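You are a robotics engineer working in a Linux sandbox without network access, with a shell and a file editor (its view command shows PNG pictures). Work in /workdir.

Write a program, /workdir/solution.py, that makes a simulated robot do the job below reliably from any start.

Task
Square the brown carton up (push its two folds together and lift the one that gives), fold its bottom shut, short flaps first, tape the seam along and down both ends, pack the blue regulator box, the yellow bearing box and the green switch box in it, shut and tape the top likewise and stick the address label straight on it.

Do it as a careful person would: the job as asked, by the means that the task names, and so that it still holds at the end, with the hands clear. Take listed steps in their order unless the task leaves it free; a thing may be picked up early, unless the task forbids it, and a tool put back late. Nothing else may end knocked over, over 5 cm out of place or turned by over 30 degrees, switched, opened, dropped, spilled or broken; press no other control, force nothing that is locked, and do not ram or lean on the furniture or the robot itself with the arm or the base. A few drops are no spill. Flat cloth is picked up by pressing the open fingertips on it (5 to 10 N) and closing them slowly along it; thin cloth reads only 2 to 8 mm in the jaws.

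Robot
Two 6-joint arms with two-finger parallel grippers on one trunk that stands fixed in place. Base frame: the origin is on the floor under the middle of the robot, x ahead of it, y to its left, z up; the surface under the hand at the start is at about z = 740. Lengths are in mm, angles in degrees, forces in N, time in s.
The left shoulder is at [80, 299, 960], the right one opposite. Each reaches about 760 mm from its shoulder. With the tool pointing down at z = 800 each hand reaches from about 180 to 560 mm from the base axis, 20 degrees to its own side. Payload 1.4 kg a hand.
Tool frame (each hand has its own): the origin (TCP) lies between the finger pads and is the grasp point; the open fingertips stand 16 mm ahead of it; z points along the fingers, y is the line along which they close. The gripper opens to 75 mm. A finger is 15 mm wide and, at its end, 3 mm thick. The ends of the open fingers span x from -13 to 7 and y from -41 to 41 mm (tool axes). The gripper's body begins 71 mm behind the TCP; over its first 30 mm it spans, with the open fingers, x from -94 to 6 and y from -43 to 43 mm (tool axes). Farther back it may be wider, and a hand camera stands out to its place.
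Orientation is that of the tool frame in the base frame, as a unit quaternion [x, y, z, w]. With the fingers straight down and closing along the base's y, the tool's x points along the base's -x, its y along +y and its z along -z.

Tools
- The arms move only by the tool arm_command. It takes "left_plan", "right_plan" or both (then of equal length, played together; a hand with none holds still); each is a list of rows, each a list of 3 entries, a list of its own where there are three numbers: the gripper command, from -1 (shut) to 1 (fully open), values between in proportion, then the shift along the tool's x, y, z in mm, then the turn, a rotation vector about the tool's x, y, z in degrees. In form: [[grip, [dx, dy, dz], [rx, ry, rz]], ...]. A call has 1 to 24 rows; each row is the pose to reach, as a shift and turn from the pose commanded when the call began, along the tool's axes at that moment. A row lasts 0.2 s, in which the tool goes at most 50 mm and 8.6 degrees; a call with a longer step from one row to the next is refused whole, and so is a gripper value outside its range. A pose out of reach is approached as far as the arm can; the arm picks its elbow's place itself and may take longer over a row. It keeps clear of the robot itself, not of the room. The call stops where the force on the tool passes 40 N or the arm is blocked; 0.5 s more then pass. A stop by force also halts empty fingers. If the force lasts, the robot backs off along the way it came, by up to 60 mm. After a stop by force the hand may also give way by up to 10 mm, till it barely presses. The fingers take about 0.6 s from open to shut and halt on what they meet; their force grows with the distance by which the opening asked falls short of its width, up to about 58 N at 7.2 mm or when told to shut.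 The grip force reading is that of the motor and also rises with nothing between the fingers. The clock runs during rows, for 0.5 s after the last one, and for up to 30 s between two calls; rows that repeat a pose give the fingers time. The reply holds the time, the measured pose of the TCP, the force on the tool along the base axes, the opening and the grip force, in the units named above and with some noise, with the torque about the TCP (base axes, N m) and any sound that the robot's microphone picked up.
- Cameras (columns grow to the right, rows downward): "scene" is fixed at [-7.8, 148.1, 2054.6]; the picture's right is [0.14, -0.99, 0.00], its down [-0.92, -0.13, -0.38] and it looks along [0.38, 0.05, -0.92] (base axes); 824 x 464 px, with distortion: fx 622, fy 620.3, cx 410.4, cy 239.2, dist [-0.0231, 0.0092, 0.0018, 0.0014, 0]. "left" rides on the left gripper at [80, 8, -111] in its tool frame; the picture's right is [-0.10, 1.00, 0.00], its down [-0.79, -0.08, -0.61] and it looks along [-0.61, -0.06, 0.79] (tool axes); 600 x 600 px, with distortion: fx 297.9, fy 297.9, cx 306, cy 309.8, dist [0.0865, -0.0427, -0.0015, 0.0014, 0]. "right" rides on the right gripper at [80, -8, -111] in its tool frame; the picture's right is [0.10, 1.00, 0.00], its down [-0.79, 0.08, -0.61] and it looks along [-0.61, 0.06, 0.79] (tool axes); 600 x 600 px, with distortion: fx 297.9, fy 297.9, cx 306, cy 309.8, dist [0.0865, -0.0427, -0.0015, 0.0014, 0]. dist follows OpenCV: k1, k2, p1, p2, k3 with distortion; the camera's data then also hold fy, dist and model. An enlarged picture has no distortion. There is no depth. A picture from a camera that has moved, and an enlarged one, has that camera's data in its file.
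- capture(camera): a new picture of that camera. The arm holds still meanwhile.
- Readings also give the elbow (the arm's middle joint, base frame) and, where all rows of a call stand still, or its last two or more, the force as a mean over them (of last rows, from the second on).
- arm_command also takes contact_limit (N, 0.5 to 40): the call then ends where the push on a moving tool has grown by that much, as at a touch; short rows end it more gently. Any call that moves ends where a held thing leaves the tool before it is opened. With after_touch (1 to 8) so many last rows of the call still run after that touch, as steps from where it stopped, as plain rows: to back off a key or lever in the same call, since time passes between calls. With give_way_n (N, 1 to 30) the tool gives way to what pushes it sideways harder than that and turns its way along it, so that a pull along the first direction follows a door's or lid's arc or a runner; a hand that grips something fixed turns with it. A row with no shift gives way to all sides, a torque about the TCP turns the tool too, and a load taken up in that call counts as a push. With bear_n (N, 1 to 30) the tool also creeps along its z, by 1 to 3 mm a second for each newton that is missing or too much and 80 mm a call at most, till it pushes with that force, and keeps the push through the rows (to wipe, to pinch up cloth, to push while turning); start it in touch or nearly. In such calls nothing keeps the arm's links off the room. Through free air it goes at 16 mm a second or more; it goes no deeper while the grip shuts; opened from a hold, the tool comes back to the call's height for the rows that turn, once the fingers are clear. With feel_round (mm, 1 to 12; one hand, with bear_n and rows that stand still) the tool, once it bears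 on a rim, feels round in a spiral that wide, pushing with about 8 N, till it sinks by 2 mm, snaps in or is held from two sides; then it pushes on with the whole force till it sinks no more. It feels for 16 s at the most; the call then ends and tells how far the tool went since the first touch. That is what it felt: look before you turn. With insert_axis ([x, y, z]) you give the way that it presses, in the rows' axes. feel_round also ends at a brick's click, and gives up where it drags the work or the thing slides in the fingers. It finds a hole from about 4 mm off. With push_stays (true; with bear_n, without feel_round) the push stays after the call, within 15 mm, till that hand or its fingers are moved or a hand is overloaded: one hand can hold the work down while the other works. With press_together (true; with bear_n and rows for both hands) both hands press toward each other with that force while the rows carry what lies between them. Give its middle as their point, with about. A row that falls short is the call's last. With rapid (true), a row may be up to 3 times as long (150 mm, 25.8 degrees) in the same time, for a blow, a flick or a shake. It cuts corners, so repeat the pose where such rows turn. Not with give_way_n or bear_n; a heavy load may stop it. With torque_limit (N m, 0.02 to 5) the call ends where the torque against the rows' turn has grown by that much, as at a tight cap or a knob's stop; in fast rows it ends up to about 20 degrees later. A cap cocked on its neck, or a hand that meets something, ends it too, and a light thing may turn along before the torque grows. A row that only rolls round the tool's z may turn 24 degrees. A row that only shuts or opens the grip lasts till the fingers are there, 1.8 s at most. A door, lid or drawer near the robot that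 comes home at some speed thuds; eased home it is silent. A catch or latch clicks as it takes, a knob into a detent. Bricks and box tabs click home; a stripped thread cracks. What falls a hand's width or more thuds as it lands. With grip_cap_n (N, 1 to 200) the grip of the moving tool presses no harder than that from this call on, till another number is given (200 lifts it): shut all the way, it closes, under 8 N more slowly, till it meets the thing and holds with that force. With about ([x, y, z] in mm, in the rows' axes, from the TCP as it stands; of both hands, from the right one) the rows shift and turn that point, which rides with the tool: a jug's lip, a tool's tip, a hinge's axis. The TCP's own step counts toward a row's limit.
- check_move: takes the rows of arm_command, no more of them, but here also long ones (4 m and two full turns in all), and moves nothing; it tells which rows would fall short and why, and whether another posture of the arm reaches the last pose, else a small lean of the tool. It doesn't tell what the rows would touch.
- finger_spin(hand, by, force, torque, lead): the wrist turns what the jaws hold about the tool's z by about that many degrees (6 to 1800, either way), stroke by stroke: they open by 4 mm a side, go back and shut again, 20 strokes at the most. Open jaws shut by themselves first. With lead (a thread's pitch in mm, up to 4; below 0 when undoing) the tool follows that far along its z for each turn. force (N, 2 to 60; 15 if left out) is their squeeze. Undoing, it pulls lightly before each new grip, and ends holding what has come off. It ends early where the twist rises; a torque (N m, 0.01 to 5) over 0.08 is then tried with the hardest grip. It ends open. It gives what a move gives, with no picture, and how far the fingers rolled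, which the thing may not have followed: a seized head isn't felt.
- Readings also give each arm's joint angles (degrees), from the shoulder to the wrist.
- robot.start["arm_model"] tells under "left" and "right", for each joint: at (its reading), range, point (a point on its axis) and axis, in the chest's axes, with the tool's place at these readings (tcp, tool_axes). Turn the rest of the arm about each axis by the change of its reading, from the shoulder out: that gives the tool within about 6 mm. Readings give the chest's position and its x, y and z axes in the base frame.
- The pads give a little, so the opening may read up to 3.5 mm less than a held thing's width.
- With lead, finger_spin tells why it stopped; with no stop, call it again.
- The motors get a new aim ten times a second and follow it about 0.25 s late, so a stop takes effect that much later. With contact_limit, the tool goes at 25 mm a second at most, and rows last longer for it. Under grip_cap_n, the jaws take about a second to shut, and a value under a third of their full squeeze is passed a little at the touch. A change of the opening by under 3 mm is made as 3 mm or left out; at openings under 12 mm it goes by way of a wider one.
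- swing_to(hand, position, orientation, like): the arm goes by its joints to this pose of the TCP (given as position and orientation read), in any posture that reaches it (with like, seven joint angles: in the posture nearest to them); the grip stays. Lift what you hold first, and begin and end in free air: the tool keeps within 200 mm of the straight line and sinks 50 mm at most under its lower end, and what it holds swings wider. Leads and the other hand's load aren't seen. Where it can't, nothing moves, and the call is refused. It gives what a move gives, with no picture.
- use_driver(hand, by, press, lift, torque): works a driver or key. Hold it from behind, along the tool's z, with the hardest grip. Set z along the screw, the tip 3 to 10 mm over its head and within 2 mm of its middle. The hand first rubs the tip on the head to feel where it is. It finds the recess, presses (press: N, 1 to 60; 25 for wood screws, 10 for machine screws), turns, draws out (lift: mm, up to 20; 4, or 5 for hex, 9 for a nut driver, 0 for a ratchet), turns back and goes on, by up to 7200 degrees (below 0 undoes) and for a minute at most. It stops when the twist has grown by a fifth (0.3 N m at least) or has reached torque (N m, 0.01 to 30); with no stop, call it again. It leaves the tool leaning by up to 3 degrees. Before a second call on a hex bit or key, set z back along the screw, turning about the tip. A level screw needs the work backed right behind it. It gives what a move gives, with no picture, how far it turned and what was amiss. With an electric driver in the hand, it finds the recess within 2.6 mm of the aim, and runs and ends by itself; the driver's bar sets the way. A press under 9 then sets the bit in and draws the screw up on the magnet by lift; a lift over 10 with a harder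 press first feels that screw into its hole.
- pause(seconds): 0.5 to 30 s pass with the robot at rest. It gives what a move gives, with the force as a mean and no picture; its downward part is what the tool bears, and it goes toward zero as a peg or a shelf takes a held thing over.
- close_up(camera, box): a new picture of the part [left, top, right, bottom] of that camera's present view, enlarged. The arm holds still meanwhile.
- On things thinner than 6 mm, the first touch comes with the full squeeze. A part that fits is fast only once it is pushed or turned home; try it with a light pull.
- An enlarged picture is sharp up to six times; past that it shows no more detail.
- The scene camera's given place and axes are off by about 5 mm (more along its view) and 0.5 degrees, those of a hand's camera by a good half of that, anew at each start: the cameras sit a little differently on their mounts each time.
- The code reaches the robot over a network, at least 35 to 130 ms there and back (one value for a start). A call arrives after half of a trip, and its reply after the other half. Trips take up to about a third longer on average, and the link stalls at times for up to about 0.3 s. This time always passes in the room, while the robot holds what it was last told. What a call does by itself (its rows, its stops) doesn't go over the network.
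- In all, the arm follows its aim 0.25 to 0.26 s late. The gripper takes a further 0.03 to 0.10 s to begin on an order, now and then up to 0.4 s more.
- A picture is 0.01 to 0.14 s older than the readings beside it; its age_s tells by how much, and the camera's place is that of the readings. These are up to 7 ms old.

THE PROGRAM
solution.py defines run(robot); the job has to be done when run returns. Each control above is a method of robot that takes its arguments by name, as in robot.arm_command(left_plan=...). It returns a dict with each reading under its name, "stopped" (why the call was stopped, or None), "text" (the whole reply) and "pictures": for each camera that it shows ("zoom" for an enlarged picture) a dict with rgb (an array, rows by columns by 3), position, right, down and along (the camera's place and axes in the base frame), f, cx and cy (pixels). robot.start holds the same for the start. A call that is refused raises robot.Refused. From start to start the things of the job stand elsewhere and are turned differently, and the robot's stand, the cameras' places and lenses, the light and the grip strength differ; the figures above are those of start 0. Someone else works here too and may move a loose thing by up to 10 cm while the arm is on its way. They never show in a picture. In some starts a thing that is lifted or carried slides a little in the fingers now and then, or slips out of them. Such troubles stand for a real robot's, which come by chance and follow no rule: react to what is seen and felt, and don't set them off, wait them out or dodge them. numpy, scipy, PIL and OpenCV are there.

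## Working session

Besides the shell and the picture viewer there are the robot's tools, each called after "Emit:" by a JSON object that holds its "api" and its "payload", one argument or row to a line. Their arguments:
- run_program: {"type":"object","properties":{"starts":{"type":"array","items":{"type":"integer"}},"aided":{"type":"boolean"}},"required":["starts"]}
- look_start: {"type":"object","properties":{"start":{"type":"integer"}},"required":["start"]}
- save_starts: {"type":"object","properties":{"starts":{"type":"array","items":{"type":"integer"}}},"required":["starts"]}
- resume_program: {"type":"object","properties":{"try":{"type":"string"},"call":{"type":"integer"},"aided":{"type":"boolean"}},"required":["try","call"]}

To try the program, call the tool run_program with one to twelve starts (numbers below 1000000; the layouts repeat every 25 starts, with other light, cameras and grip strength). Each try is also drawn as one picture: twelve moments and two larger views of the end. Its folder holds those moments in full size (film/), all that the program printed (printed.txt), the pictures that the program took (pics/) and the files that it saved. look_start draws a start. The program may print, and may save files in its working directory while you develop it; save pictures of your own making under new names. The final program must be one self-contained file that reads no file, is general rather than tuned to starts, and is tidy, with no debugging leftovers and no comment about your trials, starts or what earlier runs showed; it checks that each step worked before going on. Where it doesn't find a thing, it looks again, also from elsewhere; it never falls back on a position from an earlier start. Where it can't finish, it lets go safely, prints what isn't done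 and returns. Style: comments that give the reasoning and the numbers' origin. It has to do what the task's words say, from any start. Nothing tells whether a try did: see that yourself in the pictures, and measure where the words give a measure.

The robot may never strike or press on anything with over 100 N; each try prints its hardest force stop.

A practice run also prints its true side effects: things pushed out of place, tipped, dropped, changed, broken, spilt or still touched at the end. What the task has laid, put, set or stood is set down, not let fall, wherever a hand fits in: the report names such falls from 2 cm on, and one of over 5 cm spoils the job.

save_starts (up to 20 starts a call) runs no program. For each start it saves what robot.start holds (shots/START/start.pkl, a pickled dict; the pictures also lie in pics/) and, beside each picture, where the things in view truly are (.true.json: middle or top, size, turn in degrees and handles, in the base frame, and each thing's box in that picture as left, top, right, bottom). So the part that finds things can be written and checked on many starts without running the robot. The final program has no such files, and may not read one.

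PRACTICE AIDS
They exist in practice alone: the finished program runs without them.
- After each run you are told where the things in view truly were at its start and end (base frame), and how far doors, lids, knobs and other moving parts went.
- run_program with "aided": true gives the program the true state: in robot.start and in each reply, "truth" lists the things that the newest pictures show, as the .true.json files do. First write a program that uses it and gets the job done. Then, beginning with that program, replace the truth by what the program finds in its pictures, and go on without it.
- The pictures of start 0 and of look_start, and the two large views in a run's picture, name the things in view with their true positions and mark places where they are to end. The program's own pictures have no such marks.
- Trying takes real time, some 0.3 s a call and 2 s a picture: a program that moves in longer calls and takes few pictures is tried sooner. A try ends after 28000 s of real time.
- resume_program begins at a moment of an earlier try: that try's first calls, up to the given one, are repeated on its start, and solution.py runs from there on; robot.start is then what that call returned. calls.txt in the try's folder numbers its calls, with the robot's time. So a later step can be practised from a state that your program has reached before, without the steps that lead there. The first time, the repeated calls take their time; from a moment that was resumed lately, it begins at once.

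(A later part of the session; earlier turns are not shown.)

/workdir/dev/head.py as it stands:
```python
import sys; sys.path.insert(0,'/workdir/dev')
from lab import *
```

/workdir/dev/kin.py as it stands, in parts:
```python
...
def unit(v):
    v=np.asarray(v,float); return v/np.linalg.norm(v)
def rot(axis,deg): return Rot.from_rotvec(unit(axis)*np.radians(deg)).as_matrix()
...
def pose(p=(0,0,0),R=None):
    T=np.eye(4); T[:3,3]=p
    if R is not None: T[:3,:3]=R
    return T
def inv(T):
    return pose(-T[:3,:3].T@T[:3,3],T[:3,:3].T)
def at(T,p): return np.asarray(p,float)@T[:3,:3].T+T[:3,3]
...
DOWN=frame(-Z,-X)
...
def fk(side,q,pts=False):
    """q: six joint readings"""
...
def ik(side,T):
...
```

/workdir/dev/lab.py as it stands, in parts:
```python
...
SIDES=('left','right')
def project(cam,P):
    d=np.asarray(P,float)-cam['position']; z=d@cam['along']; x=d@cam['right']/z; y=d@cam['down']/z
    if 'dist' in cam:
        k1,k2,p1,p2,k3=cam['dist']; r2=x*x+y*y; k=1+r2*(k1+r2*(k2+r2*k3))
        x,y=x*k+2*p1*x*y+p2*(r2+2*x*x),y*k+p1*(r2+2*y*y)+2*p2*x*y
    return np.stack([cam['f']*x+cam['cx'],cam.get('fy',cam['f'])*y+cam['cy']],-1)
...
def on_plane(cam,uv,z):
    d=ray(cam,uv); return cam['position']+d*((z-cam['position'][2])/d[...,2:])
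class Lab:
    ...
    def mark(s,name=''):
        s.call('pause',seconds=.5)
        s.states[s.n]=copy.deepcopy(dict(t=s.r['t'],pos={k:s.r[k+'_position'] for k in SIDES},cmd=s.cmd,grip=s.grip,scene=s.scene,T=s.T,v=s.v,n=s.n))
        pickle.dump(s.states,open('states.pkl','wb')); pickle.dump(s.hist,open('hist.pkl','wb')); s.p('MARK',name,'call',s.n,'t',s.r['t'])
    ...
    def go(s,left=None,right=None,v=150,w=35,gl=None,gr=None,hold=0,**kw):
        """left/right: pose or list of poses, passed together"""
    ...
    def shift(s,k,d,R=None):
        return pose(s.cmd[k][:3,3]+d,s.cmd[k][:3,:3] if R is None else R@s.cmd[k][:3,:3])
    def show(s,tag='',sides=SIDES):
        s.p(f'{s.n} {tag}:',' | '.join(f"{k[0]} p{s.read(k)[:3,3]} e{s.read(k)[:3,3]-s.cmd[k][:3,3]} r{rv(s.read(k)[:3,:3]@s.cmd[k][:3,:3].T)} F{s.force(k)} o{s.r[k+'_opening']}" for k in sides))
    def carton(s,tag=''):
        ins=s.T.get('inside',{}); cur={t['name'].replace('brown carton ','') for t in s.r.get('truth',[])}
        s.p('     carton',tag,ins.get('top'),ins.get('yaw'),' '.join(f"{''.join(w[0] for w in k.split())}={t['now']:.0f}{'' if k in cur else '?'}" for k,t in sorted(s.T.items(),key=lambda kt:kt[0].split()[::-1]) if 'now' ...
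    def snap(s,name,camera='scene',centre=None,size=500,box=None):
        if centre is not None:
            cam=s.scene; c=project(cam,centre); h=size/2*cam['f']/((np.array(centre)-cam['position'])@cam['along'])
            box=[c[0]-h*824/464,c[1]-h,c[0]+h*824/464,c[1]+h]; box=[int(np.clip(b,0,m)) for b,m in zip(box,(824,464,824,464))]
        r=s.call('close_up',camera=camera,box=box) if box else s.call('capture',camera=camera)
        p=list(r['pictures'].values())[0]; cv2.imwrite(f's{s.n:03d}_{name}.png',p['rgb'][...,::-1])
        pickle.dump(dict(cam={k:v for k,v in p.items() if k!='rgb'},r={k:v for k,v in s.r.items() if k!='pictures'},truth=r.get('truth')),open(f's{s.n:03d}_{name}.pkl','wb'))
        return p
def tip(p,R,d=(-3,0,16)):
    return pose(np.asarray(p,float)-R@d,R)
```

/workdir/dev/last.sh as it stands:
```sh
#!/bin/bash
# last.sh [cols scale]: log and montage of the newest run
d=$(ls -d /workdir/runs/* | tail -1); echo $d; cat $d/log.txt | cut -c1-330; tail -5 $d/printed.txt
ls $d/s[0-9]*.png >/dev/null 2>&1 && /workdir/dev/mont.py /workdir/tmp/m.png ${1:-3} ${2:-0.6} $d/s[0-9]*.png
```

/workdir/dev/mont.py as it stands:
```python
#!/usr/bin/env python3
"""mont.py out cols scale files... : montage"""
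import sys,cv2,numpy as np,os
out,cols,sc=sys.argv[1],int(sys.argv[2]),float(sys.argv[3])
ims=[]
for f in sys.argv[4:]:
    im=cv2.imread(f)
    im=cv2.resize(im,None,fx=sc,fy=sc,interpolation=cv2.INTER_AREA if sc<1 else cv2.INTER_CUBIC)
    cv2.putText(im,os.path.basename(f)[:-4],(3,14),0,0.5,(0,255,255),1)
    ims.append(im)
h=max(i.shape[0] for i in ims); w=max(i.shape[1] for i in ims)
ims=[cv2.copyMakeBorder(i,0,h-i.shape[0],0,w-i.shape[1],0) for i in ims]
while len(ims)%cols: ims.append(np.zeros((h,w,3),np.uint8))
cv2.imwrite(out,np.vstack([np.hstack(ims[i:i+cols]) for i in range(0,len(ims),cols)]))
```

```bash
cd /workdir; ls runs; cat runs/008_start0/log.txt | cut -c1-200| head -20; ls runs/008_start0/*.png | head -8
```

```text
002_start1
004_start0
005_start0
006_start0
007_start0
008_start0
008_start11
side -39.94613560096872 [   6.4   13.6  126.5   -5.    15.9 -157.9]
side 12.997120324526378 [ 5.2 25.8 99.6 13.1 15.  18.6]
front -26.385631199091563 [  41.5   31.3  146.3 -114.4  122.9  -29.7]
7 : r p[371.3  97.4 943.6] e[ 2.9 -0.3  3.5] r[ 0.3  0.  -0. ] F[3.7 4.6 1.2] o75.0
9 : r p[ 363.5 -139.8 1006. ] e[ 1.8  1.2 -3. ] r[-0.8  0.2 -0.2] F[1.9 1.4 0.1] o75.0
11 : r p[461.8   5.5 982.4] e[-2.6 -2.8  3.2] r[ 0.2  0.2 -0.5] F[0.9 0.3 1.1] o75.0
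13 : r p[ 287.2 -218.7  963.5] e[0.7 0.4 0.3] r[-0.3  0.6 -0.2] F[ 0.9 -0.5  3.3] o75.0
15 : r p[ 455.9 -120.1 1010. ] e[-1.1 -0.3  2.4] r[ 0.6 -0.1 -0.4] F[-7.6 -1.3 -3.9] o75.0
17 : r p[410.7 -34.8 956.9] e[ 1.  -1.4  5.1] r[ 0.5 -0.4  0.1] F[5.1 1.2 3.7] o75.0
19 : r p[ 283.4  -83.1 1051.6] e[-0.4 -0.2  0.8] r[-0.5  0.2 -0.2] F[2.3 0.8 3.6] o75.0
21 : r p[ 419.3 -210.2 1067.1] e[-1.1  0.8  1.8] r[-0.3 -0.1 -0.2] F[-4.9  0.8 -3.6] o75.0
23 : r p[373.9 -63.3 986.4] e[ 0.9 -1.4  5.2] r[ 0.2 -0.6  0. ] F[1.2 0.  2.7] o75.0
25 : r p[ 302.2 -123.3 1082.9] e[-1.7  2.5  0.1] r[-0.2  0.1  0.7] F[0.7 1.4 3.8] o75.0
27 : r p[ 356.5  -20.5 1054.3] e[ 0.5 -2.   0.2] r[ 0.2  0.2 -0.1] F[-4.6 -4.3 -4.2] o75.0
29 : r p[ 313.2 -148.  1036.6] e[-1.   0.5  0.3] r[-0.6  0.3 -0.4] F[1.9 1.  3.6] o75.0
32 : r p[380.8   2.8 942.6] e[-1.8 -3.7  0.1] r[-0.3  0.   0.1] F[-3.9 -4.3 -0.6] o75.0
35 : r p[ 425.5 -103.4  971.7] e[-1.1  0.2 -6.9] r[-0.6  0.9 -0. ] F[-1.2  0.3 -1.5] o75.0
38 : l p[326.6 125.8 975.7] e[-0.5 -0.5 -1.2] r[ 0.3  0.7 -0.4] F[ 3.  -1.2  2. ] o75.0
40 : l p[424.6 222.7 937.2] e[-1.  -0.3  1.9] r[ 0.7 -0.4  0.1] F[-6.1 -1.7 -1.5] o75.0
42 : l p[332.2 283.9 959.3] e[ 1.9 -0.2 -0.6] r[-0.1 -0.2 -0.6] F[ 4.1  1.3 -0.6] o75.0
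runs/008_start0/film.png
runs/008_start0/s002_carton.png
runs/008_start0/s004_gside.png
runs/008_start0/s007_cal.png
runs/008_start0/s009_cal.png
runs/008_start0/s011_cal.png
runs/008_start0/s013_cal.png
runs/008_start0/s015_cal.png
```

```bash
cd /workdir; cat > dev/t_g.py <<'E'
from lab import *
d=pickle.load(open('/workdir/runs/008_start0/s004_gside.pkl','rb')); im=cv2.imread('/workdir/runs/008_start0/s004_gside.png')
T=pose(d['r']['right_position'],Rot.from_quat(d['r']['right_orientation']).as_matrix())
im=np.clip(im.astype(float)*1.6,0,255).astype(np.uint8); im=cv2.resize(im,None,fx=1.5,fy=1.5)
for x in range(-120,121,20):
    for z in range(-240,41,20):
        u=project(d['cam'],at(T,(x,0,z)))*1.5; cv2.circle(im,tuple(int(v) for v in u),3 if x==0 or z==0 else 2,(0,0,255) if x==0 or z==0 else (0,200,0),-1)
c=cv2.imread('/workdir/runs/008_start0/s002_carton.png'); c=cv2.resize(c,None,fx=1.5,fy=1.5)
cv2.imwrite('/workdir/tmp/m.png',np.vstack([im,c]))
E
cd dev; python3 t_g.py
```

```text
(no output)
```

View /workdir/tmp/m.png

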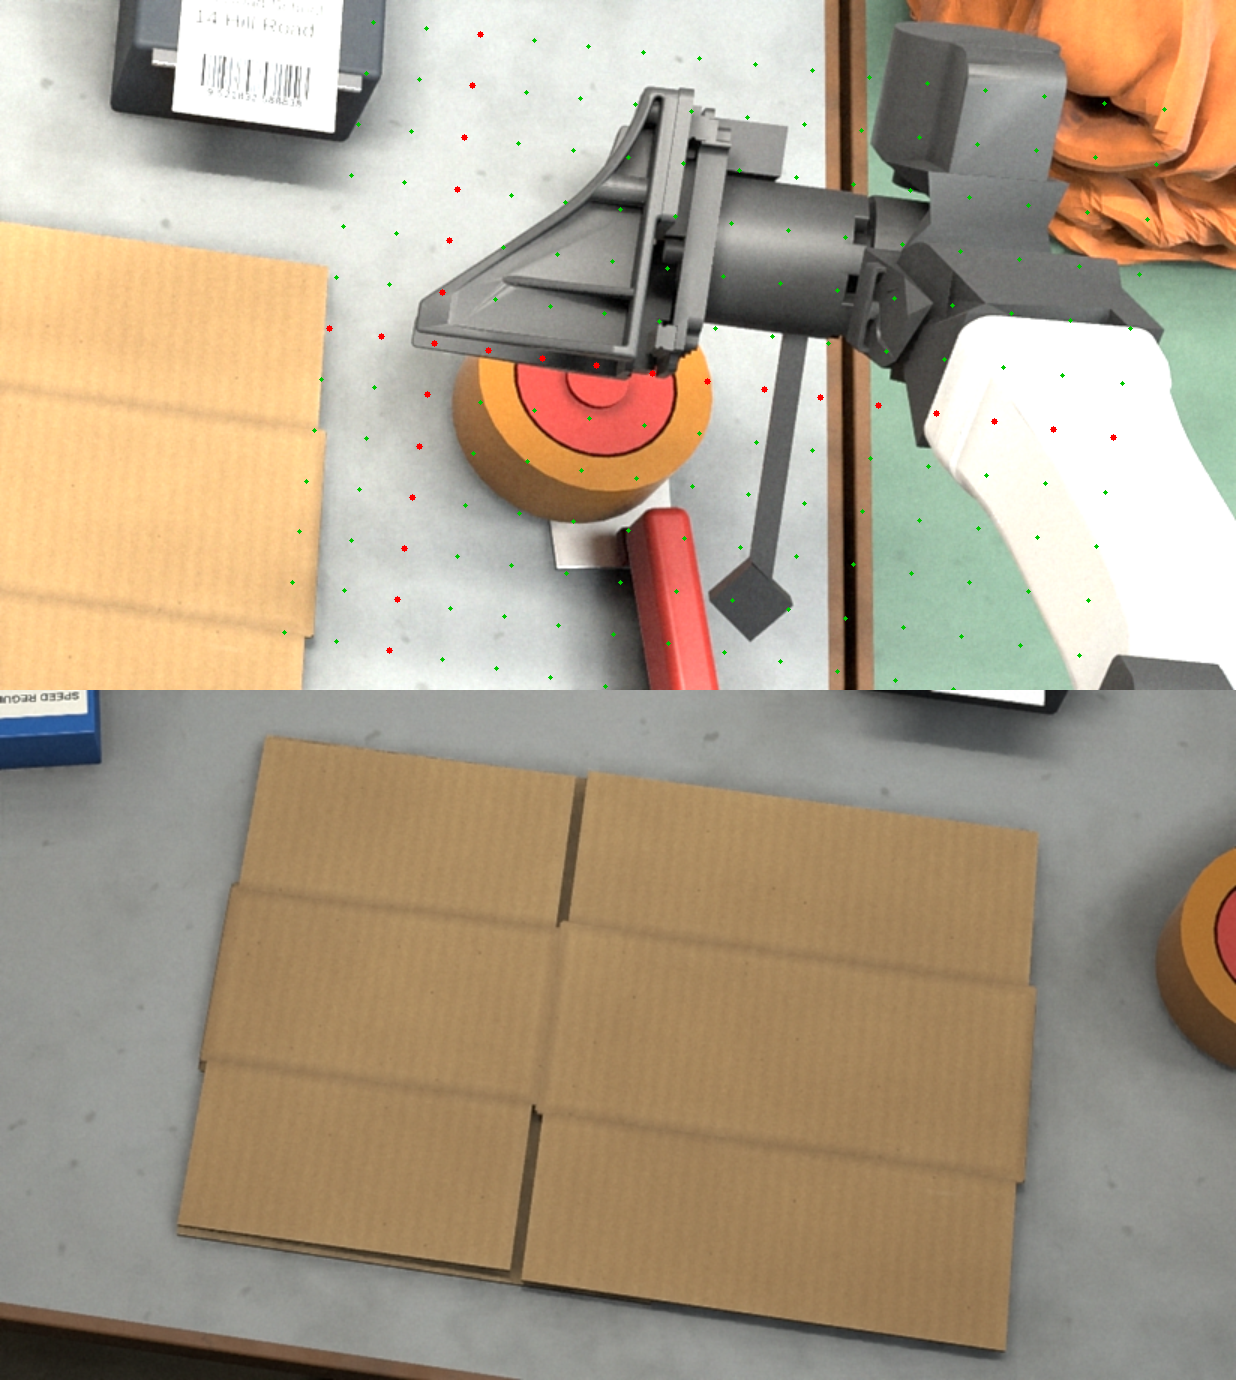

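```bash
cd /workdir; cat > dev/t_cal.py <<'E'
from lab import *
from scipy.optimize import least_squares
from scipy.ndimage import map_coordinates,gaussian_filter
import sys
d=pickle.load(open('/workdir/runs/008_start0/s002_carton.pkl','rb'))
pts={'Ltop':(266,736,746),'Ltop2':(576,776,752),'Btop':(590,772,753),'Btop2':(1038,832,753),'Bw':(1036,988,753),'Bw2':(1024,1183,753),'Bb':(1005,1350,753),'Bb2':(523,1281,753),'Lb':(510,1270,752),'Lb2':(178,1225,747),'Fb':(177,1234,743),'Lw':(199,1061,747),'Lw2':(231,884,747)}
for k,(u,v,z) in pts.items(): print(k,on_plane(d['cam'],(u/1.5,(v-690)/1.5),z),end='; ')
print()
def brown(im):
    f=gaussian_filter(im.astype(float),(.7,.7,0))+3
    return (f[...,0]-f[...,2])/(f.sum(-1))
def outline(C):
    # x along tube, y along length, relative to the front wall's middle
    E=[((137,-287,13.5),(137,-53,13.5)),((137,-287,13.5),(53,-287,13.5)),((-53,-287,13.5),(-137,-287,13.5)),((-45,-290,13.5),(45,-290,13.5)),((-137,-287,13.5),(-137,-53,13.5)),
       ((137,-40,3.5),(137,117,3.5)),((-137,-40,3.5),(-137,117,3.5)),((133,117,7.5),(50,117,7.5)),((-133,117,7.5),(-50,117,7.5))]
    P,N=[],[]
    for a,b in E:
        a,b=np.array(a,float),np.array(b,float); n=np.cross(unit(b-a),Z); n*=np.sign(n@((a+b)/2-[0,-85,0]))
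        for t in np.linspace(.08,.92,int(np.linalg.norm(b-a)/8)): P.append(a+(b-a)*t); N.append(n)
    return at(C,P),np.array(N)@C[:3,:3].T
def moved(cam,x):
    R=Rot.from_rotvec(np.radians(x[3:])).as_matrix()
    return dict(cam,position=cam['position']+x[:3],**{k:R@cam[k] for k in('right','down','along')})
def fit(cam,im,C,prior=(15,6)):
    B=brown(im); G=im.astype(float).mean(-1); P,N=outline(C); x=np.zeros(6)
    for rng in (45,25,12,6,4):
        c=moved(cam,x); u=project(c,P); n=project(c,P+N)-u; t=project(c,P+np.cross(N,Z))-u; t/=np.linalg.norm(t,axis=1)[:,None]; n=n-(n*t).sum(1)[:,None]*t; n/=np.linalg.norm(n,axis=1)[:,None]
        s=np.arange(-rng-3,rng+3.1,.5); S=u[:,None]+n[:,None]*s[None,:,None]
        b=map_coordinates(B,[S[...,1],S[...,0]],order=1,cval=np.nan); g=map_coordinates(G,[S[...,1],S[...,0]],order=1)
        sc=np.nan_to_num(b[:,:-12]-b[:,12:],nan=-1); sc[(g[:,12:]<55)|(b[:,:-12]<.09)|(b[:,:-12]>.26)]=-1
        i=sc.argmax(1); ok=sc.max(1)>.07; k=np.arange(len(i))
        off=np.zeros(len(i))
        for j in k[ok]:
            w=b[j,i[j]:i[j]+13]; w=(w-w[-1])/(w[0]-w[-1]); off[j]=s[i[j]]+.5*(np.clip(w,0,1).sum()-.5)
        Q=u+n*off[:,None]
        if ok.sum()<20: return None
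        f=lambda x: np.r_[((project(moved(cam,x),P[ok])-Q[ok])*n[ok]).sum(1),x[:3]/prior[0],x[3:]/prior[1]]
        r=least_squares(f,x,loss='cauchy',f_scale=max(rng/8,.7)); x=r.x
    return x,ok.sum(),np.median(np.abs(r.fun)),np.sqrt(np.diag(np.linalg.inv(r.jac.T@r.jac))),Q[ok]
if __name__=='__main__':
  out=[]
  for run,C in (('008_start0',pose((455,175,740))),('008_start11',pose((449,219,740),rot(Z,17)))):
    for f in sorted(glob.glob(f'/workdir/runs/{run}/s*_cal.pkl')):
        d=pickle.load(open(f,'rb')); im=cv2.imread(f[:-3]+'png')[...,::-1]; cam=d['cam']
        side=min(SIDES,key=lambda k:np.linalg.norm(cam['position']-d['r'][k+'_position']))
        r=fit(cam,im,C)
        if r is None: print('none'); continue
        x,n,e,sd,Q=r; T=pose(d['r'][side+'_position'],Rot.from_quat(d['r'][side+'_orientation']).as_matrix())
        R=Rot.from_rotvec(np.radians(x[3:])).as_matrix(); Tt=pose(cam['position']+x[:3]+R@(T[:3,3]-cam['position']),R@T[:3,:3])
        q=np.delete(d['r'][side+'_joint angles'],2); dq=ik(side,Tt)-ik(side,T) if ik(side,Tt) is not None else None
        print(run[-2:],side[0],n,f'{e:.1f}',f'sd{sd[:3].max():.1f}','dTCP',Tt[:3,3]-T[:3,3],'rtool',T[:3,:3].T@x[3:],'dq',dq,'q',np.round(q).astype(int))
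        out.append((run,side,q,T,Tt,sd,d['r'][side+'_ft_force'],n,e))
  pickle.dump(out,open('/workdir/tmp/cal.pkl','wb'))
E
cd dev; python3 t_cal.py
```

```text
Ltop [595.8 289.5 746. ]; Ltop2 [593.  127.1 752. ]; Btop [595.8 120.2 753. ]; Btop2 [ 594.6 -110.   753. ]; Bw [ 509.4 -113.3  753. ]; Bw2 [ 407.7 -112.6  753. ]; Bb [ 324.3 -107.9  753. ]; Bb2 [325.3 122.3 753. ]; Lb [330.  129.1 752. ]; Lb2 [330.8 291.  747. ]; Fb [327.3 291.2 743. ]; Lw [414.8 294.7 747. ]; Lw2 [510.6 294.1 747. ]; 
t0 r 87 0.2 sd2.1 dTCP [ 8.2 -8.  -6.3] rtool [1.1 3.3 1.8] dq [-2.2  2.5 -3.7  3.5 -2.6  0.8] q [ 56  43  55  63 115  51]
t0 r 133 0.2 sd2.4 dTCP [5.4 1.5 3.3] rtool [-2.   1.5  4.1] dq [-1.   3.3 -4.2  3.4 -1.9  1.9] q [13 21 79 77 58 -4]
t0 r 89 0.1 sd2.5 dTCP [ 3.8 -8.2 -3. ] rtool [-2.3  1.9  4. ] dq [-2.   3.4 -5.5  5.1 -2.7  1.5] q [ 34  37  57  58  76 -15]
t0 r 140 0.5 sd2.1 dTCP [5.6 7.6 6.1] rtool [-2.4  0.6  4.8] dq [ 1.2  4.3 -3.7  1.4 -0.8  4.1] q [ -5 -30 141  38  42 -43]
t0 r 111 0.1 sd2.1 dTCP [-0.8 -2.8  1.1] rtool [-1.8 -1.3  4.8] dq [-1.   2.9 -4.7  4.4 -1.8  2.4] q [ 17  27  66  75  56 -82]
t0 r 119 0.3 sd1.5 dTCP [ 4.6 -6.4 -1.7] rtool [-1.7  2.5  3.7] dq [-2.1  3.1 -4.3  4.1 -2.5  1.2] q [33 31 70 61 79  3]
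t0 r 108 0.3 sd3.2 dTCP [ 3.5 -3.3 -4.4] rtool [-1.2  2.9  3.2] dq [-3.   2.3 -1.8  2.4 -3.7  0.9] q [ 42 -24 118  38  87   5]
t0 r 147 0.2 sd2.7 dTCP [-3.6  3.8 -1.8] rtool [-2.3 -1.1  3.8] dq [-0.   2.2 -2.9  3.  -1.4  3.1] q [ 12   8  77  76  72 -83]
t0 r 131 0.3 sd1.8 dTCP [ 3.4 -3.4 -0.3] rtool [-2.1  2.   4.1] dq [-1.8  3.1 -4.   4.  -2.3  1.5] q [ 30  16  87  56  71 -12]
t0 r 106 0.2 sd3.1 dTCP [-1.6  2.9 -1.7] rtool [-1.   2.6  3.3] dq [-0.6  2.2 -2.1  2.5 -1.6  2.3] q [ 29 -22 108  49  78   5]
t0 r 105 0.3 sd7.0 dTCP [-0.5 -6.7 -5.6] rtool [-2.7 -1.8  3.2] dq [-1.2  2.  -2.5  3.6 -1.6  2. ] q [  49    8   84   66   89 -104]
t0 r 93 0.1 sd4.4 dTCP [-3.3  0.8 -4.3] rtool [-1.4 -1.7  4.2] dq [-0.2  1.7 -1.2  2.  -1.3  2.7] q [  20  -27  124   51   56 -109]
t0 r 106 0.2 sd2.3 dTCP [ 8.7 -8.6 -2.4] rtool [2.6 2.4 3.3] dq [-2.7  2.4 -3.4  4.  -3.   1. ] q [ 39  13 105  31  93  75]
t0 r 128 0.2 sd2.7 dTCP [-4.7 -1.1 -5.1] rtool [-2.1 -1.1  3.8] dq [-0.5  1.4 -1.5  2.4 -1.5  2.4] q [ 26  10 100  46  69 -86]
t0 l 120 0.2 sd2.6 dTCP [0.1 0.9 1.5] rtool [-0.4 -2.6 -0.8] dq [-0.  -2.5  2.7 -2.8  0.2  0.2] q [ 39   4 102  57 100  -4]
t0 l 109 0.1 sd2.1 dTCP [0.9 2.8 0.3] rtool [-2.  -0.3  1.3] dq [-0.5 -2.   2.7 -3.  -0.1 -0.3] q [  1  23  89  68  51 -82]
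t0 l 146 0.2 sd2.1 dTCP [-2.7  3.7 -6.6] rtool [-0.3 -2.1  1.5] dq [-0.8 -1.9  3.2 -3.3  0.2 -0.8] q [-18  10 107  67  52  -2]
t0 l 130 0.2 sd3.2 dTCP [-7.8  1.9 -4.7] rtool [ 1.  -1.9  1.8] dq [-0.9 -2.8  3.1 -2.3  0.7 -1.1] q [-28   6 108  77  48  42]
t0 l 141 0.2 sd2.4 dTCP [-0.7 -2.7  4.4] rtool [-2.5 -1.  -0.5] dq [ 1.  -2.   1.  -1.7  0.7  1.3] q [ 26 -19 109  68  91 -63]
t0 l 138 0.3 sd2.3 dTCP [ -6.   -2.8 -14.1] rtool [-0.5 -0.5  2.5] dq [-0.3  0.6  2.2 -3.8  0.5 -1.7] q [-44  29 122  79  24 -20]
t0 l 144 0.3 sd1.7 dTCP [ -0.6   1.3 -10.3] rtool [-1.3 -1.5  2. ] dq [-0.4 -1.4  3.5 -4.9 -0.1 -0.1] q [-24  19 107  71  38 -46]
t0 l 104 0.1 sd2.6 dTCP [-0.4  2.4  4.9] rtool [-0.7 -2.4 -0.8] dq [-0.3 -2.8  3.  -2.9 -0.1 -0.1] q [ 39  18  82  58 104 -16]
t0 l 99 0.1 sd3.4 dTCP [ 1.7 -2.2  6.1] rtool [-2.1  0.1  0.7] dq [ 0.3 -1.3  0.7 -1.6  0.3  0.4] q [ 22   8  84  73  71 -87]
t0 l 94 0.3 sd2.7 dTCP [-3.4  2.2  3.1] rtool [ 1.7 -1.1 -1.3] dq [ 0.2 -2.9  3.  -2.3  0.3  0.4] q [ 43   8  98  58 120  62]
t0 l 108 0.2 sd3.1 dTCP [-2.   2.7  2.1] rtool [ 0.6 -2.4 -0. ] dq [-0.1 -2.8  3.3 -2.9  0.2  0. ] q [31  8 99 49 88 20]
t0 l 144 0.1 sd3.2 dTCP [-1.6 -6.9  9.3] rtool [-2.2  0.7  0.1] dq [ 1.8 -1.4  0.  -0.9  1.   1.5] q [  19  -11  100   66   91 -103]
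t0 l 129 0.2 sd2.9 dTCP [-1.8  5.6 -1.1] rtool [ 1.2 -2.2  0.4] dq [-0.7 -3.   4.4 -3.8 -0.1 -0.6] q [19 21 88 61 79 31]
t0 l 129 0.1 sd1.7 dTCP [-3.4 -5.4  4.3] rtool [-1.8 -0.2 -1.5] dq [ 1.  -0.8  0.5 -1.2  0.5  1.3] q [ 57  18 100  48 127 -78]
11 r 113 0.1 sd2.9 dTCP [-3.5  5.8  1.1] rtool [ 0.8  1.  -0.3] dq [ 0.6  3.1 -5.8  4.5 -0.1  0.9] q [ 57  42  57  62 115  51]
11 r 124 0.2 sd4.1 dTCP [3.9 1.1 7.2] rtool [-0.8 -0.4 -0.1] dq [-0.3  0.8 -2.5  1.5 -0.8 -0.2] q [13 21 79 77 58 -4]
11 r 82 0.1 sd2.1 dTCP [-0.7 -3.9  4.7] rtool [-1.  -0.2  0.1] dq [-0.7 -0.3 -0.5  1.1 -1.4 -0.6] q [ 34  38  57  57  76 -15]
11 r 124 0.3 sd3.2 dTCP [6.7 6.8 1.7] rtool [-1.  -1.7  0. ] dq [ 0.9  1.4  0.  -3.1 -1.4  1.7] q [ -6 -30 141  39  42 -44]
11 r 101 0.1 sd2.8 dTCP [-0.9 -1.9  7.6] rtool [ 0.2 -1.3  0.4] dq [-0.7 -0.1 -1.2  1.4 -1.4 -0.2] q [ 17  27  66  76  56 -83]
11 r 129 0.3 sd2.3 dTCP [-0.1 -2.6  5.1] rtool [-0.7 -0.3  0.2] dq [-0.6 -0.6 -0.1  0.5 -0.9 -0.3] q [33 31 71 61 79  3]
11 r 97 0.4 sd3.6 dTCP [3.  3.6 9.7] rtool [-0.7  1.3  0. ] dq [-0.4  2.5 -4.4  3.2 -1.2 -0.3] q [ 42 -24 118  37  87   5]
11 r 145 0.3 sd3.4 dTCP [-8.4  5.2  2.5] rtool [ 0.9 -1.4  0.1] dq [ 0.5 -2.6  2.7 -1.5 -1.1  1. ] q [ 12   8  78  76  72 -83]
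11 r 142 0.3 sd2.6 dTCP [-0.  -2.3  6.6] rtool [-0.7 -0.2  0.1] dq [-0.6 -0.2 -1.2  1.5 -1.  -0.5] q [ 30  16  87  56  71 -12]
11 r 90 0.3 sd5.8 dTCP [-4.7  1.1  7.9] rtool [-1.   0.3 -0.5] dq [ 0.2  0.  -1.9  2.1 -0.8 -0.3] q [ 29 -22 108  49  78   5]
11 r 81 0.1 sd3.0 dTCP [-4.  -4.1  2.2] rtool [ 0.1 -1.4  0.3] dq [-0.7 -1.   0.3  0.9 -1.7 -0.4] q [  50    8   84   66   90 -104]
11 r 90 0.3 sd6.3 dTCP [-1.3 -1.8 -6. ] rtool [ 1.  -2.2  0.1] dq [-2.3 -0.1  1.8 -0.5 -3.6 -2.2] q [  19  -27  123   51   55 -109]
11 r 109 0.2 sd3.6 dTCP [-1.6  3.  11.1] rtool [1.6 0.5 0.1] dq [ 0.5  0.8 -4.3  5.3  0.2  0.6] q [ 39  13 105  31  93  75]
11 r 112 0.2 sd2.5 dTCP [-6.6 -0.1  2.9] rtool [ 0.3 -1.3 -0.3] dq [-0.2 -1.7  1.6 -0.3 -1.4 -0.4] q [ 26  10 100  46  69 -86]
11 l 111 0.2 sd3.9 dTCP [ 2.7  6.1 -1.1] rtool [-0.3  0.1  1.4] dq [-0.8 -0.3  0.7 -0.4  0.1 -2.2] q [ 39   4 102  57 100  -4]
11 l 100 0.1 sd1.9 dTCP [ 2.2  1.7 -1. ] rtool [0.7 0.5 1.3] dq [-0.1  1.1 -1.4  1.4  0.4 -2. ] q [  1  23  89  68  51 -82]
11 l 106 0.2 sd3.2 dTCP [-2.7 -3.  -5.2] rtool [ 0.1 -0.5  1.5] dq [ 0.4 -1.   2.2 -2.2 -0.2 -0.6] q [-18  10 107  66  52  -2]
11 l 127 0.2 sd1.7 dTCP [-2.8 -3.8 -2.4] rtool [ 0.1 -0.6  1.6] dq [ 0.6 -1.3  1.5 -1.5  0.2 -0.3] q [-28   6 108  77  48  42]
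11 l 115 0.1 sd2.3 dTCP [ 0.3 -0.1 -0.8] rtool [0.  0.9 1.2] dq [ 0.7  0.2  0.1  0.1  1.  -0.5] q [ 27 -19 108  68  91 -63]
11 l 114 0.2 sd2.8 dTCP [-1.   5.7 -6.4] rtool [0.7 1.4 1.5] dq [-0.7  3.9 -2.2  3.2  0.5 -6.2] q [-44  29 122  79  24 -19]
11 l 105 0.3 sd1.7 dTCP [-0.3 -5.  -4.6] rtool [-0.1 -0.4  1.4] dq [ 0.8 -0.9  2.  -2.6 -0.4  0.3] q [-24  19 107  71  38 -46]
11 l 94 0.1 sd4.1 dTCP [1.7 4.7 1.5] rtool [-0.3  0.6  1.5] dq [-0.4  0.1 -0.4  0.7  0.4 -1.7] q [ 39  18  81  59 104 -16]
11 l 74 0.1 sd5.8 dTCP [ 0.9  2.3 -0.3] rtool [0.6 0.6 1.2] dq [-0.1  0.3 -0.5  0.8  0.6 -1.5] q [ 22   8  84  73  71 -87]
11 l 95 0.1 sd2.0 dTCP [-0.7  5.9  0. ] rtool [-0.4 -0.9  1.3] dq [-0.1 -0.8  1.1 -0.4  0.9 -1.5] q [ 44   8  98  58 120  62]
11 l 102 0.2 sd5.0 dTCP [ 0.7  9.7 -0.6] rtool [ 0.1 -0.1  1.5] dq [-1.3 -1.   1.3 -0.4 -0.6 -2.7] q [32  8 99 49 88 20]
11 l 124 0.1 sd3.1 dTCP [ 1.3 -6.4  3.9] rtool [1.5 0.8 1.6] dq [ 2.   1.9 -2.7  2.1  2.   0.3] q [  19  -11  100   66   91 -103]
11 l 103 0.2 sd2.5 dTCP [-0.4  4.2 -1.5] rtool [-0.5 -0.5  1.4] dq [-0.1 -0.4  0.7 -0.5  0.7 -1.5] q [19 21 88 61 79 32]
11 l 114 0.1 sd1.9 dTCP [3.  0.4 1.6] rtool [0.9 1.2 1.7] dq [-0.1  1.1 -1.5  1.6  0.9 -1.1] q [ 57  19 100  48 128 -77]
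```

```bash
cd /workdir; sed -i 's/return x,ok.sum(),np.median(np.abs(r.fun)),np.sqrt(np.diag(np.linalg.inv(r.jac.T@r.jac))),Q\[ok\]/return x,ok.sum(),np.median(np.abs(r.fun)),np.sqrt(np.diag(np.linalg.inv(r.jac.T@r.jac))),(at(inv(C),P[ok]),Q[ok],n[ok],cam,C,r.jac.T@r.jac)/; s/_ft_force.\],n,e))/_ft_force'"'"'],n,e,Q))/' dev/t_cal.py; cd dev; python3 t_cal.py >/dev/null; cat > t_cal2.py <<'E'
from lab import *
from scipy.optimize import least_squares
out=pickle.load(open('/workdir/tmp/cal.pkl','rb'))
def X6(x): return pose(x[:3],Rot.from_rotvec(np.radians(x[3:6])).as_matrix())
def camT(c): return pose(c['position'],np.column_stack([c['right'],c['down'],c['along']]))
def withT(c,T): return dict(c,position=T[:3,3],right=T[:3,0],down=T[:3,1],along=T[:3,2])
def grav(side,q):
    def U(q):
        T,S,E,P,W=fk(side,q,True); return 9.81e-3*(1.3*(S[2]+E[2])/2+1.0*(E[2]+P[2])/2+.45*P[2]+.4*W[2]+.65*at(T,(-40,0,-100))[2])
    return np.array([(U(q+np.eye(6)[i]*.1)-U(q))/np.radians(.1) for i in range(6)])
for run in ('008_start0','008_start11'):
  for side in SIDES:
    D=[o for o in out if o[0]==run and o[1]==side]
    G=[grav(side,o[2]) for o in D]
    from kin import fk
    TAU=[]
    for o in D:
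        J=np.array([(fk(side,o[2]+np.eye(6)[i]*.1)[:3,3]-fk(side,o[2])[:3,3])/np.radians(.1)/1000 for i in range(6)]); TAU.append(J@o[6])
    for name,sig in (('toolrot',[0]*6+[3,3,3,5,5,5]+[0]*6+[0]*6+[0]*3),('joint',[4]*6+[2,2,2,.3,.3,.3]+[0]*6+[0]*6+[0]*3),('joint+tool',[4]*6+[5,5,5,4,4,4]+[0]*6+[0]*6+[0]*3),('joint+sag',[4]*6+[2,2,2,.3,.3,.3]+[0,.5,.5,1,1,1]+[0]*6+[0]*3),('j+t+sag',[4]*6+[5,5,5,4,4,4]+[0,.5,.5,1,1,1]+[0]*6+[0]*3),('j+t+sag+gain',[4]*6+[5,5,5,4,4,4]+[0,.5,.5,1,1,1]+[2]*6+[0]*3),('j+t+sag+fr',[4]*6+[5,5,5,4,4,4]+[0,.5,.5,1,1,1]+[0]*6+[1]*3)):
        sig=np.array(sig+[.5,.5,.5,.1,.1,.3]+[2,2],float); act=sig>0
        def res(y,per=False):
            x=np.zeros(len(sig)); x[act]=y*sig[act]; R=[]
            for o,g,tau in zip(D,G,TAU):
                P,Q,n,cam,C,H=o[-1]; q=o[2]; T=o[3]; dq=x[:6]-x[12:18]*g+x[18:24]*np.radians(q-[20,10,90,60,80,0])+np.r_[x[24:27]*tau[:3],0,0,0]
                Tt=fk(side,q+dq)@inv(fk(side,q))@T@X6(x[6:12]); c=withT(cam,Tt@inv(T)@camT(cam))
                P=P.copy(); P[:,0]+=np.sign(P[:,0])*x[33]*(np.abs(P[:,0])>130); P[:,1]=(P[:,1]+85)*(1+x[34]/205)-85
                R.append(((project(c,at(C@X6(x[27:33]),P))-Q)*n).sum(1))
            if per: return R,x
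            return np.r_[np.concatenate(R)/3,y]
        r=least_squares(res,np.zeros(act.sum()),loss='soft_l1'); R,x=res(r.x,True)
        print(run[-2:],side[0],f'{name:13s} med {np.median(np.abs(np.concatenate(R))):.2f}','dq',x[:6],'tool',x[6:12],'sag',np.round(x[13:18]*10),'gain',x[18:24] if sig[18] else x[24:27] if sig[24] else '',x[33:])
E
time python3 t_cal2.py
```

```text
t0 l toolrot       med 1.80 dq [0. 0. 0. 0. 0. 0.] tool [-0.5  0.5 -9.6 -1.  -0.5 -1.7] sag [0. 0. 0. 0. 0.] gain  [-2.9 -3.7]
t0 l joint         med 0.58 dq [ 0.  -1.   1.1 -2.2  0.1  0.6] tool [ 0.9  3.9 -3.8 -0.2 -0.3 -0.1] sag [0. 0. 0. 0. 0.] gain  [0.8 1.9]
t0 l joint+tool    med 0.59 dq [ 0.  -1.1  1.2 -2.3  0.1 -1.8] tool [ 1.2  2.  -4.1 -0.2 -0.4 -2.5] sag [0. 0. 0. 0. 0.] gain  [0.8 1.9]
t0 l joint+sag     med 0.41 dq [ 0.4 -2.6  2.1 -2.7  0.2  0.5] tool [-1.   4.6 -1.3 -0.  -0.2 -0. ] sag [1. 0. 8. 7. 0.] gain  [-0.6 -0.3]
t0 l j+t+sag       med 0.41 dq [ 0.4 -2.6  2.1 -2.7  0.2 -1.1] tool [-0.8  3.4 -1.5 -0.  -0.2 -1.7] sag [1. 0. 8. 6. 1.] gain  [-0.6 -0.2]
t0 l j+t+sag+gain  med 0.38 dq [ 0.4 -1.7  1.4 -2.5  0.2 -1.3] tool [-0.9  3.6 -0.6  0.  -0.2 -1.8] sag [-0.  1.  7.  8.  1.] gain [ 0.   1.3  0.1 -0.3 -0.  -0.1] [-0.5 -0.2]
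t0 l j+t+sag+fr    med 0.39 dq [ 0.4 -2.6  2.  -2.7  0.2 -1.1] tool [-0.9  3.5 -1.5 -0.  -0.2 -1.7] sag [1. 0. 7. 7. 1.] gain [ 0.1 -0.   0. ] [-0.6 -0.2]
t0 r toolrot       med 2.44 dq [0. 0. 0. 0. 0. 0.] tool [  2.9  -1.1 -10.5  -0.7  -0.7   2. ] sag [0. 0. 0. 0. 0.] gain  [4.5 7.9]
t0 r joint         med 0.68 dq [-1.9  0.3  0.3  1.9 -2.5  2.4] tool [-4.8 -0.8 -0.6 -0.3  0.4 -0. ] sag [0. 0. 0. 0. 0.] gain  [0.8 1.1]
t0 r joint+tool    med 0.68 dq [-2.   0.3  0.3  1.9 -2.5  3.8] tool [-5.  -1.9 -0.6 -0.4  0.4 -1.4] sag [0. 0. 0. 0. 0.] gain  [0.8 1.1]
t0 r joint+sag     med 0.68 dq [-1.9  0.2  0.9  1.8 -2.4  2.5] tool [-4.7 -0.8  0.1 -0.3  0.4 -0. ] sag [ 0. -1.  2. -1.  1.] gain  [0.7 0.9]
t0 r j+t+sag       med 0.69 dq [-1.9  0.2  0.7  1.8 -2.4  3.6] tool [-5.1 -1.8  0.3 -0.4  0.4 -1.1] sag [ 0. -1.  2. -1.  1.] gain  [0.6 0.8]
t0 r j+t+sag+gain  med 0.44 dq [-2.   0.2 -0.8  3.6 -2.7  3.4] tool [-2.6 -1.9  3.5 -0.4  0.3 -1.1] sag [ 0. -2.  5. 45.  1.] gain [-0.4  0.5  0.7 -0.1  0.8  0. ] [1.8 2.4]
t0 r j+t+sag+fr    med 0.58 dq [-1.9  0.2  2.9  1.2 -2.4  3. ] tool [-4.2 -0.5  0.5 -0.3  0.3 -0.6] sag [ 0. -4.  6. -3.  1.] gain [ 0.2  0.  -0. ] [0.4 0.7]
11 l toolrot       med 0.95 dq [0. 0. 0. 0. 0. 0.] tool [-1.   7.8  3.1  1.   0.4  1. ] sag [0. 0. 0. 0. 0.] gain  [2.7 4.2]
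11 l joint         med 0.58 dq [-0.  -0.2 -0.2  0.8  0.6 -1.6] tool [ 1.4  2.3 -1.9  0.5 -0.1 -0. ] sag [0. 0. 0. 0. 0.] gain  [2.4 4.3]
11 l joint+tool    med 0.59 dq [-0.  -0.2 -0.2  0.8  0.6 -0. ] tool [ 1.5  3.9 -2.2  0.6 -0.1  1.5] sag [0. 0. 0. 0. 0.] gain  [2.5 4.5]
11 l joint+sag     med 0.58 dq [-0.  -1.1  0.9  1.   0.5 -1.7] tool [ 0.6  2.5 -1.   0.6 -0.  -0. ] sag [ 1. -2.  4. -1. -0.] gain  [2.1 3.7]
11 l j+t+sag       med 0.58 dq [-0.  -1.2  0.9  1.   0.5 -0.3] tool [ 0.5  4.  -1.2  0.6 -0.   1.4] sag [ 1. -2.  4. -1. -0.] gain  [2.2 3.9]
11 l j+t+sag+gain  med 0.53 dq [ 0.  -0.8  0.1  1.9  0.5 -0.6] tool [ 1.3  3.8 -0.8  0.7 -0.2  0.8] sag [ 2. -4.  4. 15.  0.] gain [-0.3 -1.1  0.2 -0.8  0.6 -0. ] [2.  3.9]
11 l j+t+sag+fr    med 0.55 dq [ 0.1 -1.4  0.6  1.2  0.6  0. ] tool [ 1.2  4.6 -1.8  0.7 -0.   1.7] sag [ 1. -2.  5. -0. -0.] gain [ 0.1  0.  -0.1] [2.7 4.8]
11 r toolrot       med 1.92 dq [0. 0. 0. 0. 0. 0.] tool [ 11.8   0.9 -19.6   0.4  -2.2   0.6] sag [0. 0. 0. 0. 0.] gain  [4.1 8.5]
11 r joint         med 0.66 dq [-0.8  1.2 -0.6  0.1 -1.9  0.2] tool [-1.   0.3 -9.2  0.1 -0.4 -0. ] sag [0. 0. 0. 0. 0.] gain  [ 0.1 -0.8]
11 r joint+tool    med 0.67 dq [-0.8  1.3 -0.6  0.1 -1.9  0.7] tool [-0.8  0.1 -9.6  0.1 -0.4 -0.5] sag [0. 0. 0. 0. 0.] gain  [ 0.1 -0.6]
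11 r joint+sag     med 0.70 dq [-0.9  0.7  0.3 -0.  -2.   0.3] tool [ -1.3   0.5 -10.3   0.1  -0.3  -0. ] sag [ 0. -1. -0.  1.  1.] gain  [0.4 0. ]
11 r j+t+sag       med 0.71 dq [-0.9  0.8  0.4 -0.1 -2.   1. ] tool [ -1.3   0.2 -11.5   0.2  -0.3  -0.7] sag [ 0. -1. -1. -0.  1.] gain  [0.5 0.3]
11 r j+t+sag+gain  med 0.68 dq [-0.7  1.  -0.2  0.4 -2.2  0.8] tool [-1.4  0.4 -8.9  0.1 -0.3 -0.7] sag [ 0. -1. -2. 35.  1.] gain [-0.7 -0.5 -0.3 -0.6  0.7  0. ] [-0.3 -0.8]
11 r j+t+sag+fr    med 0.65 dq [-0.9  0.3  2.3 -0.6 -2.   1.2] tool [ -1.2   0.1 -11.2   0.1  -0.3  -1. ] sag [ 1. -3.  3.  1.  2.] gain [ 0.2  0.1 -0.1] [0.6 0.3]
real	1m48.154s
user	2m4.091s
sys	0m0.503s
```

```bash
cd /workdir
cat dev/head.py - > solution.py <<'E'
def run(robot):
    s=Lab(robot)
    RL=rot(X,-25)@DOWN
    RR=rot(X,10)@DOWN
    s.go(left=tip((455,303,860),RL),right=tip((455,-133,860),RR),gl=-1,gr=-1)
    s.go(left=tip((455,303,728),RL),right=tip((455,-133,732),RR),v=80); s.show('down')
    s.go(right=tip((455,-133,744),RR)); s.show('up')
    s.mark('down')
    for i in range(3):
        s.go(right=s.shift('right',Y*16),v=25); s.show('push'); s.carton()
    s.snap('r','right'); s.snap('l','left')
    s.mark('pushed')
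    p0=at(s.cmd['right'],(-3,0,16))
    for a in (7,15,30,50,70,90):
        p=p0+170*np.array([0,1-np.cos(np.radians(a)),np.sin(np.radians(a))])
        s.go(right=tip(p,rot(X,10+a*.55)@DOWN),left=tip((455,303,728),rot(X,-25-a*.3)@DOWN),v=40); s.show(f'a{a}'); s.carton()
        if a in (30,90): s.snap('a',centre=(455,90,820),size=450)
    s.mark('up')
E
```

```text
(no output)
```

Emit:
{"api": "run_program", "payload": {
  "starts": [0],
  "aided": true
}}

```text
start 0: the program ran to its end; ended at 24 s after 19 calls; force stops 0; side effects: carton right is still touched; carton back is still touched; carton left is still touched; picture: runs/009_start0/film.png
truly, at the start (base frame, mm): blue regulator box middle [582.0, 418.0, 760.0], turned 102.0 degrees; brown carton inside top [410.0, 175.0, 828.0], turned -90.0 degrees; yellow bearing box middle [358.0, 490.0, 755.0], turned -133.0 degrees; green switch box middle [677.0, 339.0, 757.0], turned 87.0 degrees; address label middle [690.0, -60.0, 815.0], turned -90.0 degrees; brown carton back bottom flap middle [361.0, 5.0, 752.0], turned to 0.0 degrees (shut 90.0, open 0.0); brown carton back wall middle [455.0, 5.0, 752.0], turned to 178.0 degrees (shut 90.0, open 0.0); brown carton left bottom flap middle [365.0, 210.0, 749.0], turned to 0.0 degrees (shut 90.0, open 0.0); brown carton front bottom flap middle [361.0, 175.0, 742.0], turned to 0.0 degrees (shut 90.0, open 0.0); brown carton left wall middle [455.0, 210.0, 749.0], turned to 2.0 degrees (shut 90.0, open 0.0); brown carton back top flap middle [549.0, 5.0, 752.0], turned to 0.0 degrees (shut 90.0, open 0.0); red tape gun middle [499.0, -246.0, 769.0], turned 10.0 degrees; brown carton left top flap middle [545.0, 210.0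, 749.0], turned to 0.0 degrees (shut 90.0, open 0.0); brown carton front top flap middle [549.0, 175.0, 742.0], turned to 0.0 degrees (shut 90.0, open 0.0)
truly, at the end (base frame, mm): brown carton middle [453.0, 193.0, 746.0], turned -90.0 degrees; blue regulator box middle [582.0, 418.0, 760.0], turned 102.0 degrees; yellow bearing box middle [358.0, 490.0, 755.0], turned -133.0 degrees; green switch box middle [677.0, 339.0, 757.0], turned 87.0 degrees; address label middle [690.0, -60.0, 815.0], turned -90.0 degrees; brown carton left wall middle [453.0, 312.0, 831.0], turned to 87.3 degrees (shut 90.0, open 0.0); brown carton right wall middle [453.0, 68.0, 834.0], turned to 87.3 degrees (shut 90.0, open 0.0); brown carton left top flap middle [543.0, 312.0, 831.0], turned to 0.0 degrees (shut 90.0, open 0.0); brown carton left bottom flap middle [363.0, 312.0, 831.0], turned to 0.0 degrees (shut 90.0, open 0.0); brown carton right top flap middle [543.0, 68.0, 834.0], turned to -0.0 degrees (shut 90.0, open 0.0); brown carton back wall middle [453.0, 188.0, 919.0], turned to 92.7 degrees (shut 90.0, open 0.0); brown carton right bottom flap middle [363.0, 68.0, 834.0], turned to -0.0 degrees (shut 90.0, open 0.0); brown carton back top flap middle [547.0, 187.0, 919.0], turned to 0.0 degrees (shut 90.0, open 0.0); brown carton front bottom flap middle [359.0, 193.0, 746.0], turned to 0.1 degrees (shut 90.0, open 0.0); brown carton back bottom flap middle [359.0, 188.0, 919.0], turned to 0.0 degrees (shut 90.0, open 0.0); label feeder middle [716.0, -60.0, 777.0], turned -90.0 degrees
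truly, parts that move: brown carton back bottom flap turns from 90 (shut) to 0 (open) degrees: 0 at the start, 0 to 0 on the way, 0 at the end; brown carton back wall turns from 90 (shut) to 0 (open) degrees: 178 at the start, 92.7 to 178 on the way, 92.7 at the end; brown carton left bottom flap turns from 90 (shut) to 0 (open) degrees: 0 at the start, 0 to 0 on the way, 0 at the end; brown carton front bottom flap turns from 90 (shut) to 0 (open) degrees: 0 at the start, 0 to 0.1 on the way, 0.1 at the end; brown carton left wall turns from 90 (shut) to 0 (open) degrees: 2 at the start, 2 to 87.3 on the way, 87.3 at the end; brown carton back top flap turns from 90 (shut) to 0 (open) degrees: 0 at the start, 0 to 0 on the way, 0 at the end; brown carton left top flap turns from 90 (shut) to 0 (open) degrees: 0 at the start, 0 to 0 on the way, 0 at the end; brown carton front top flap turns from 90 (shut) to 0 (open) degrees: 0 at the start, 0 to 0 on the way, 0 at the end
```

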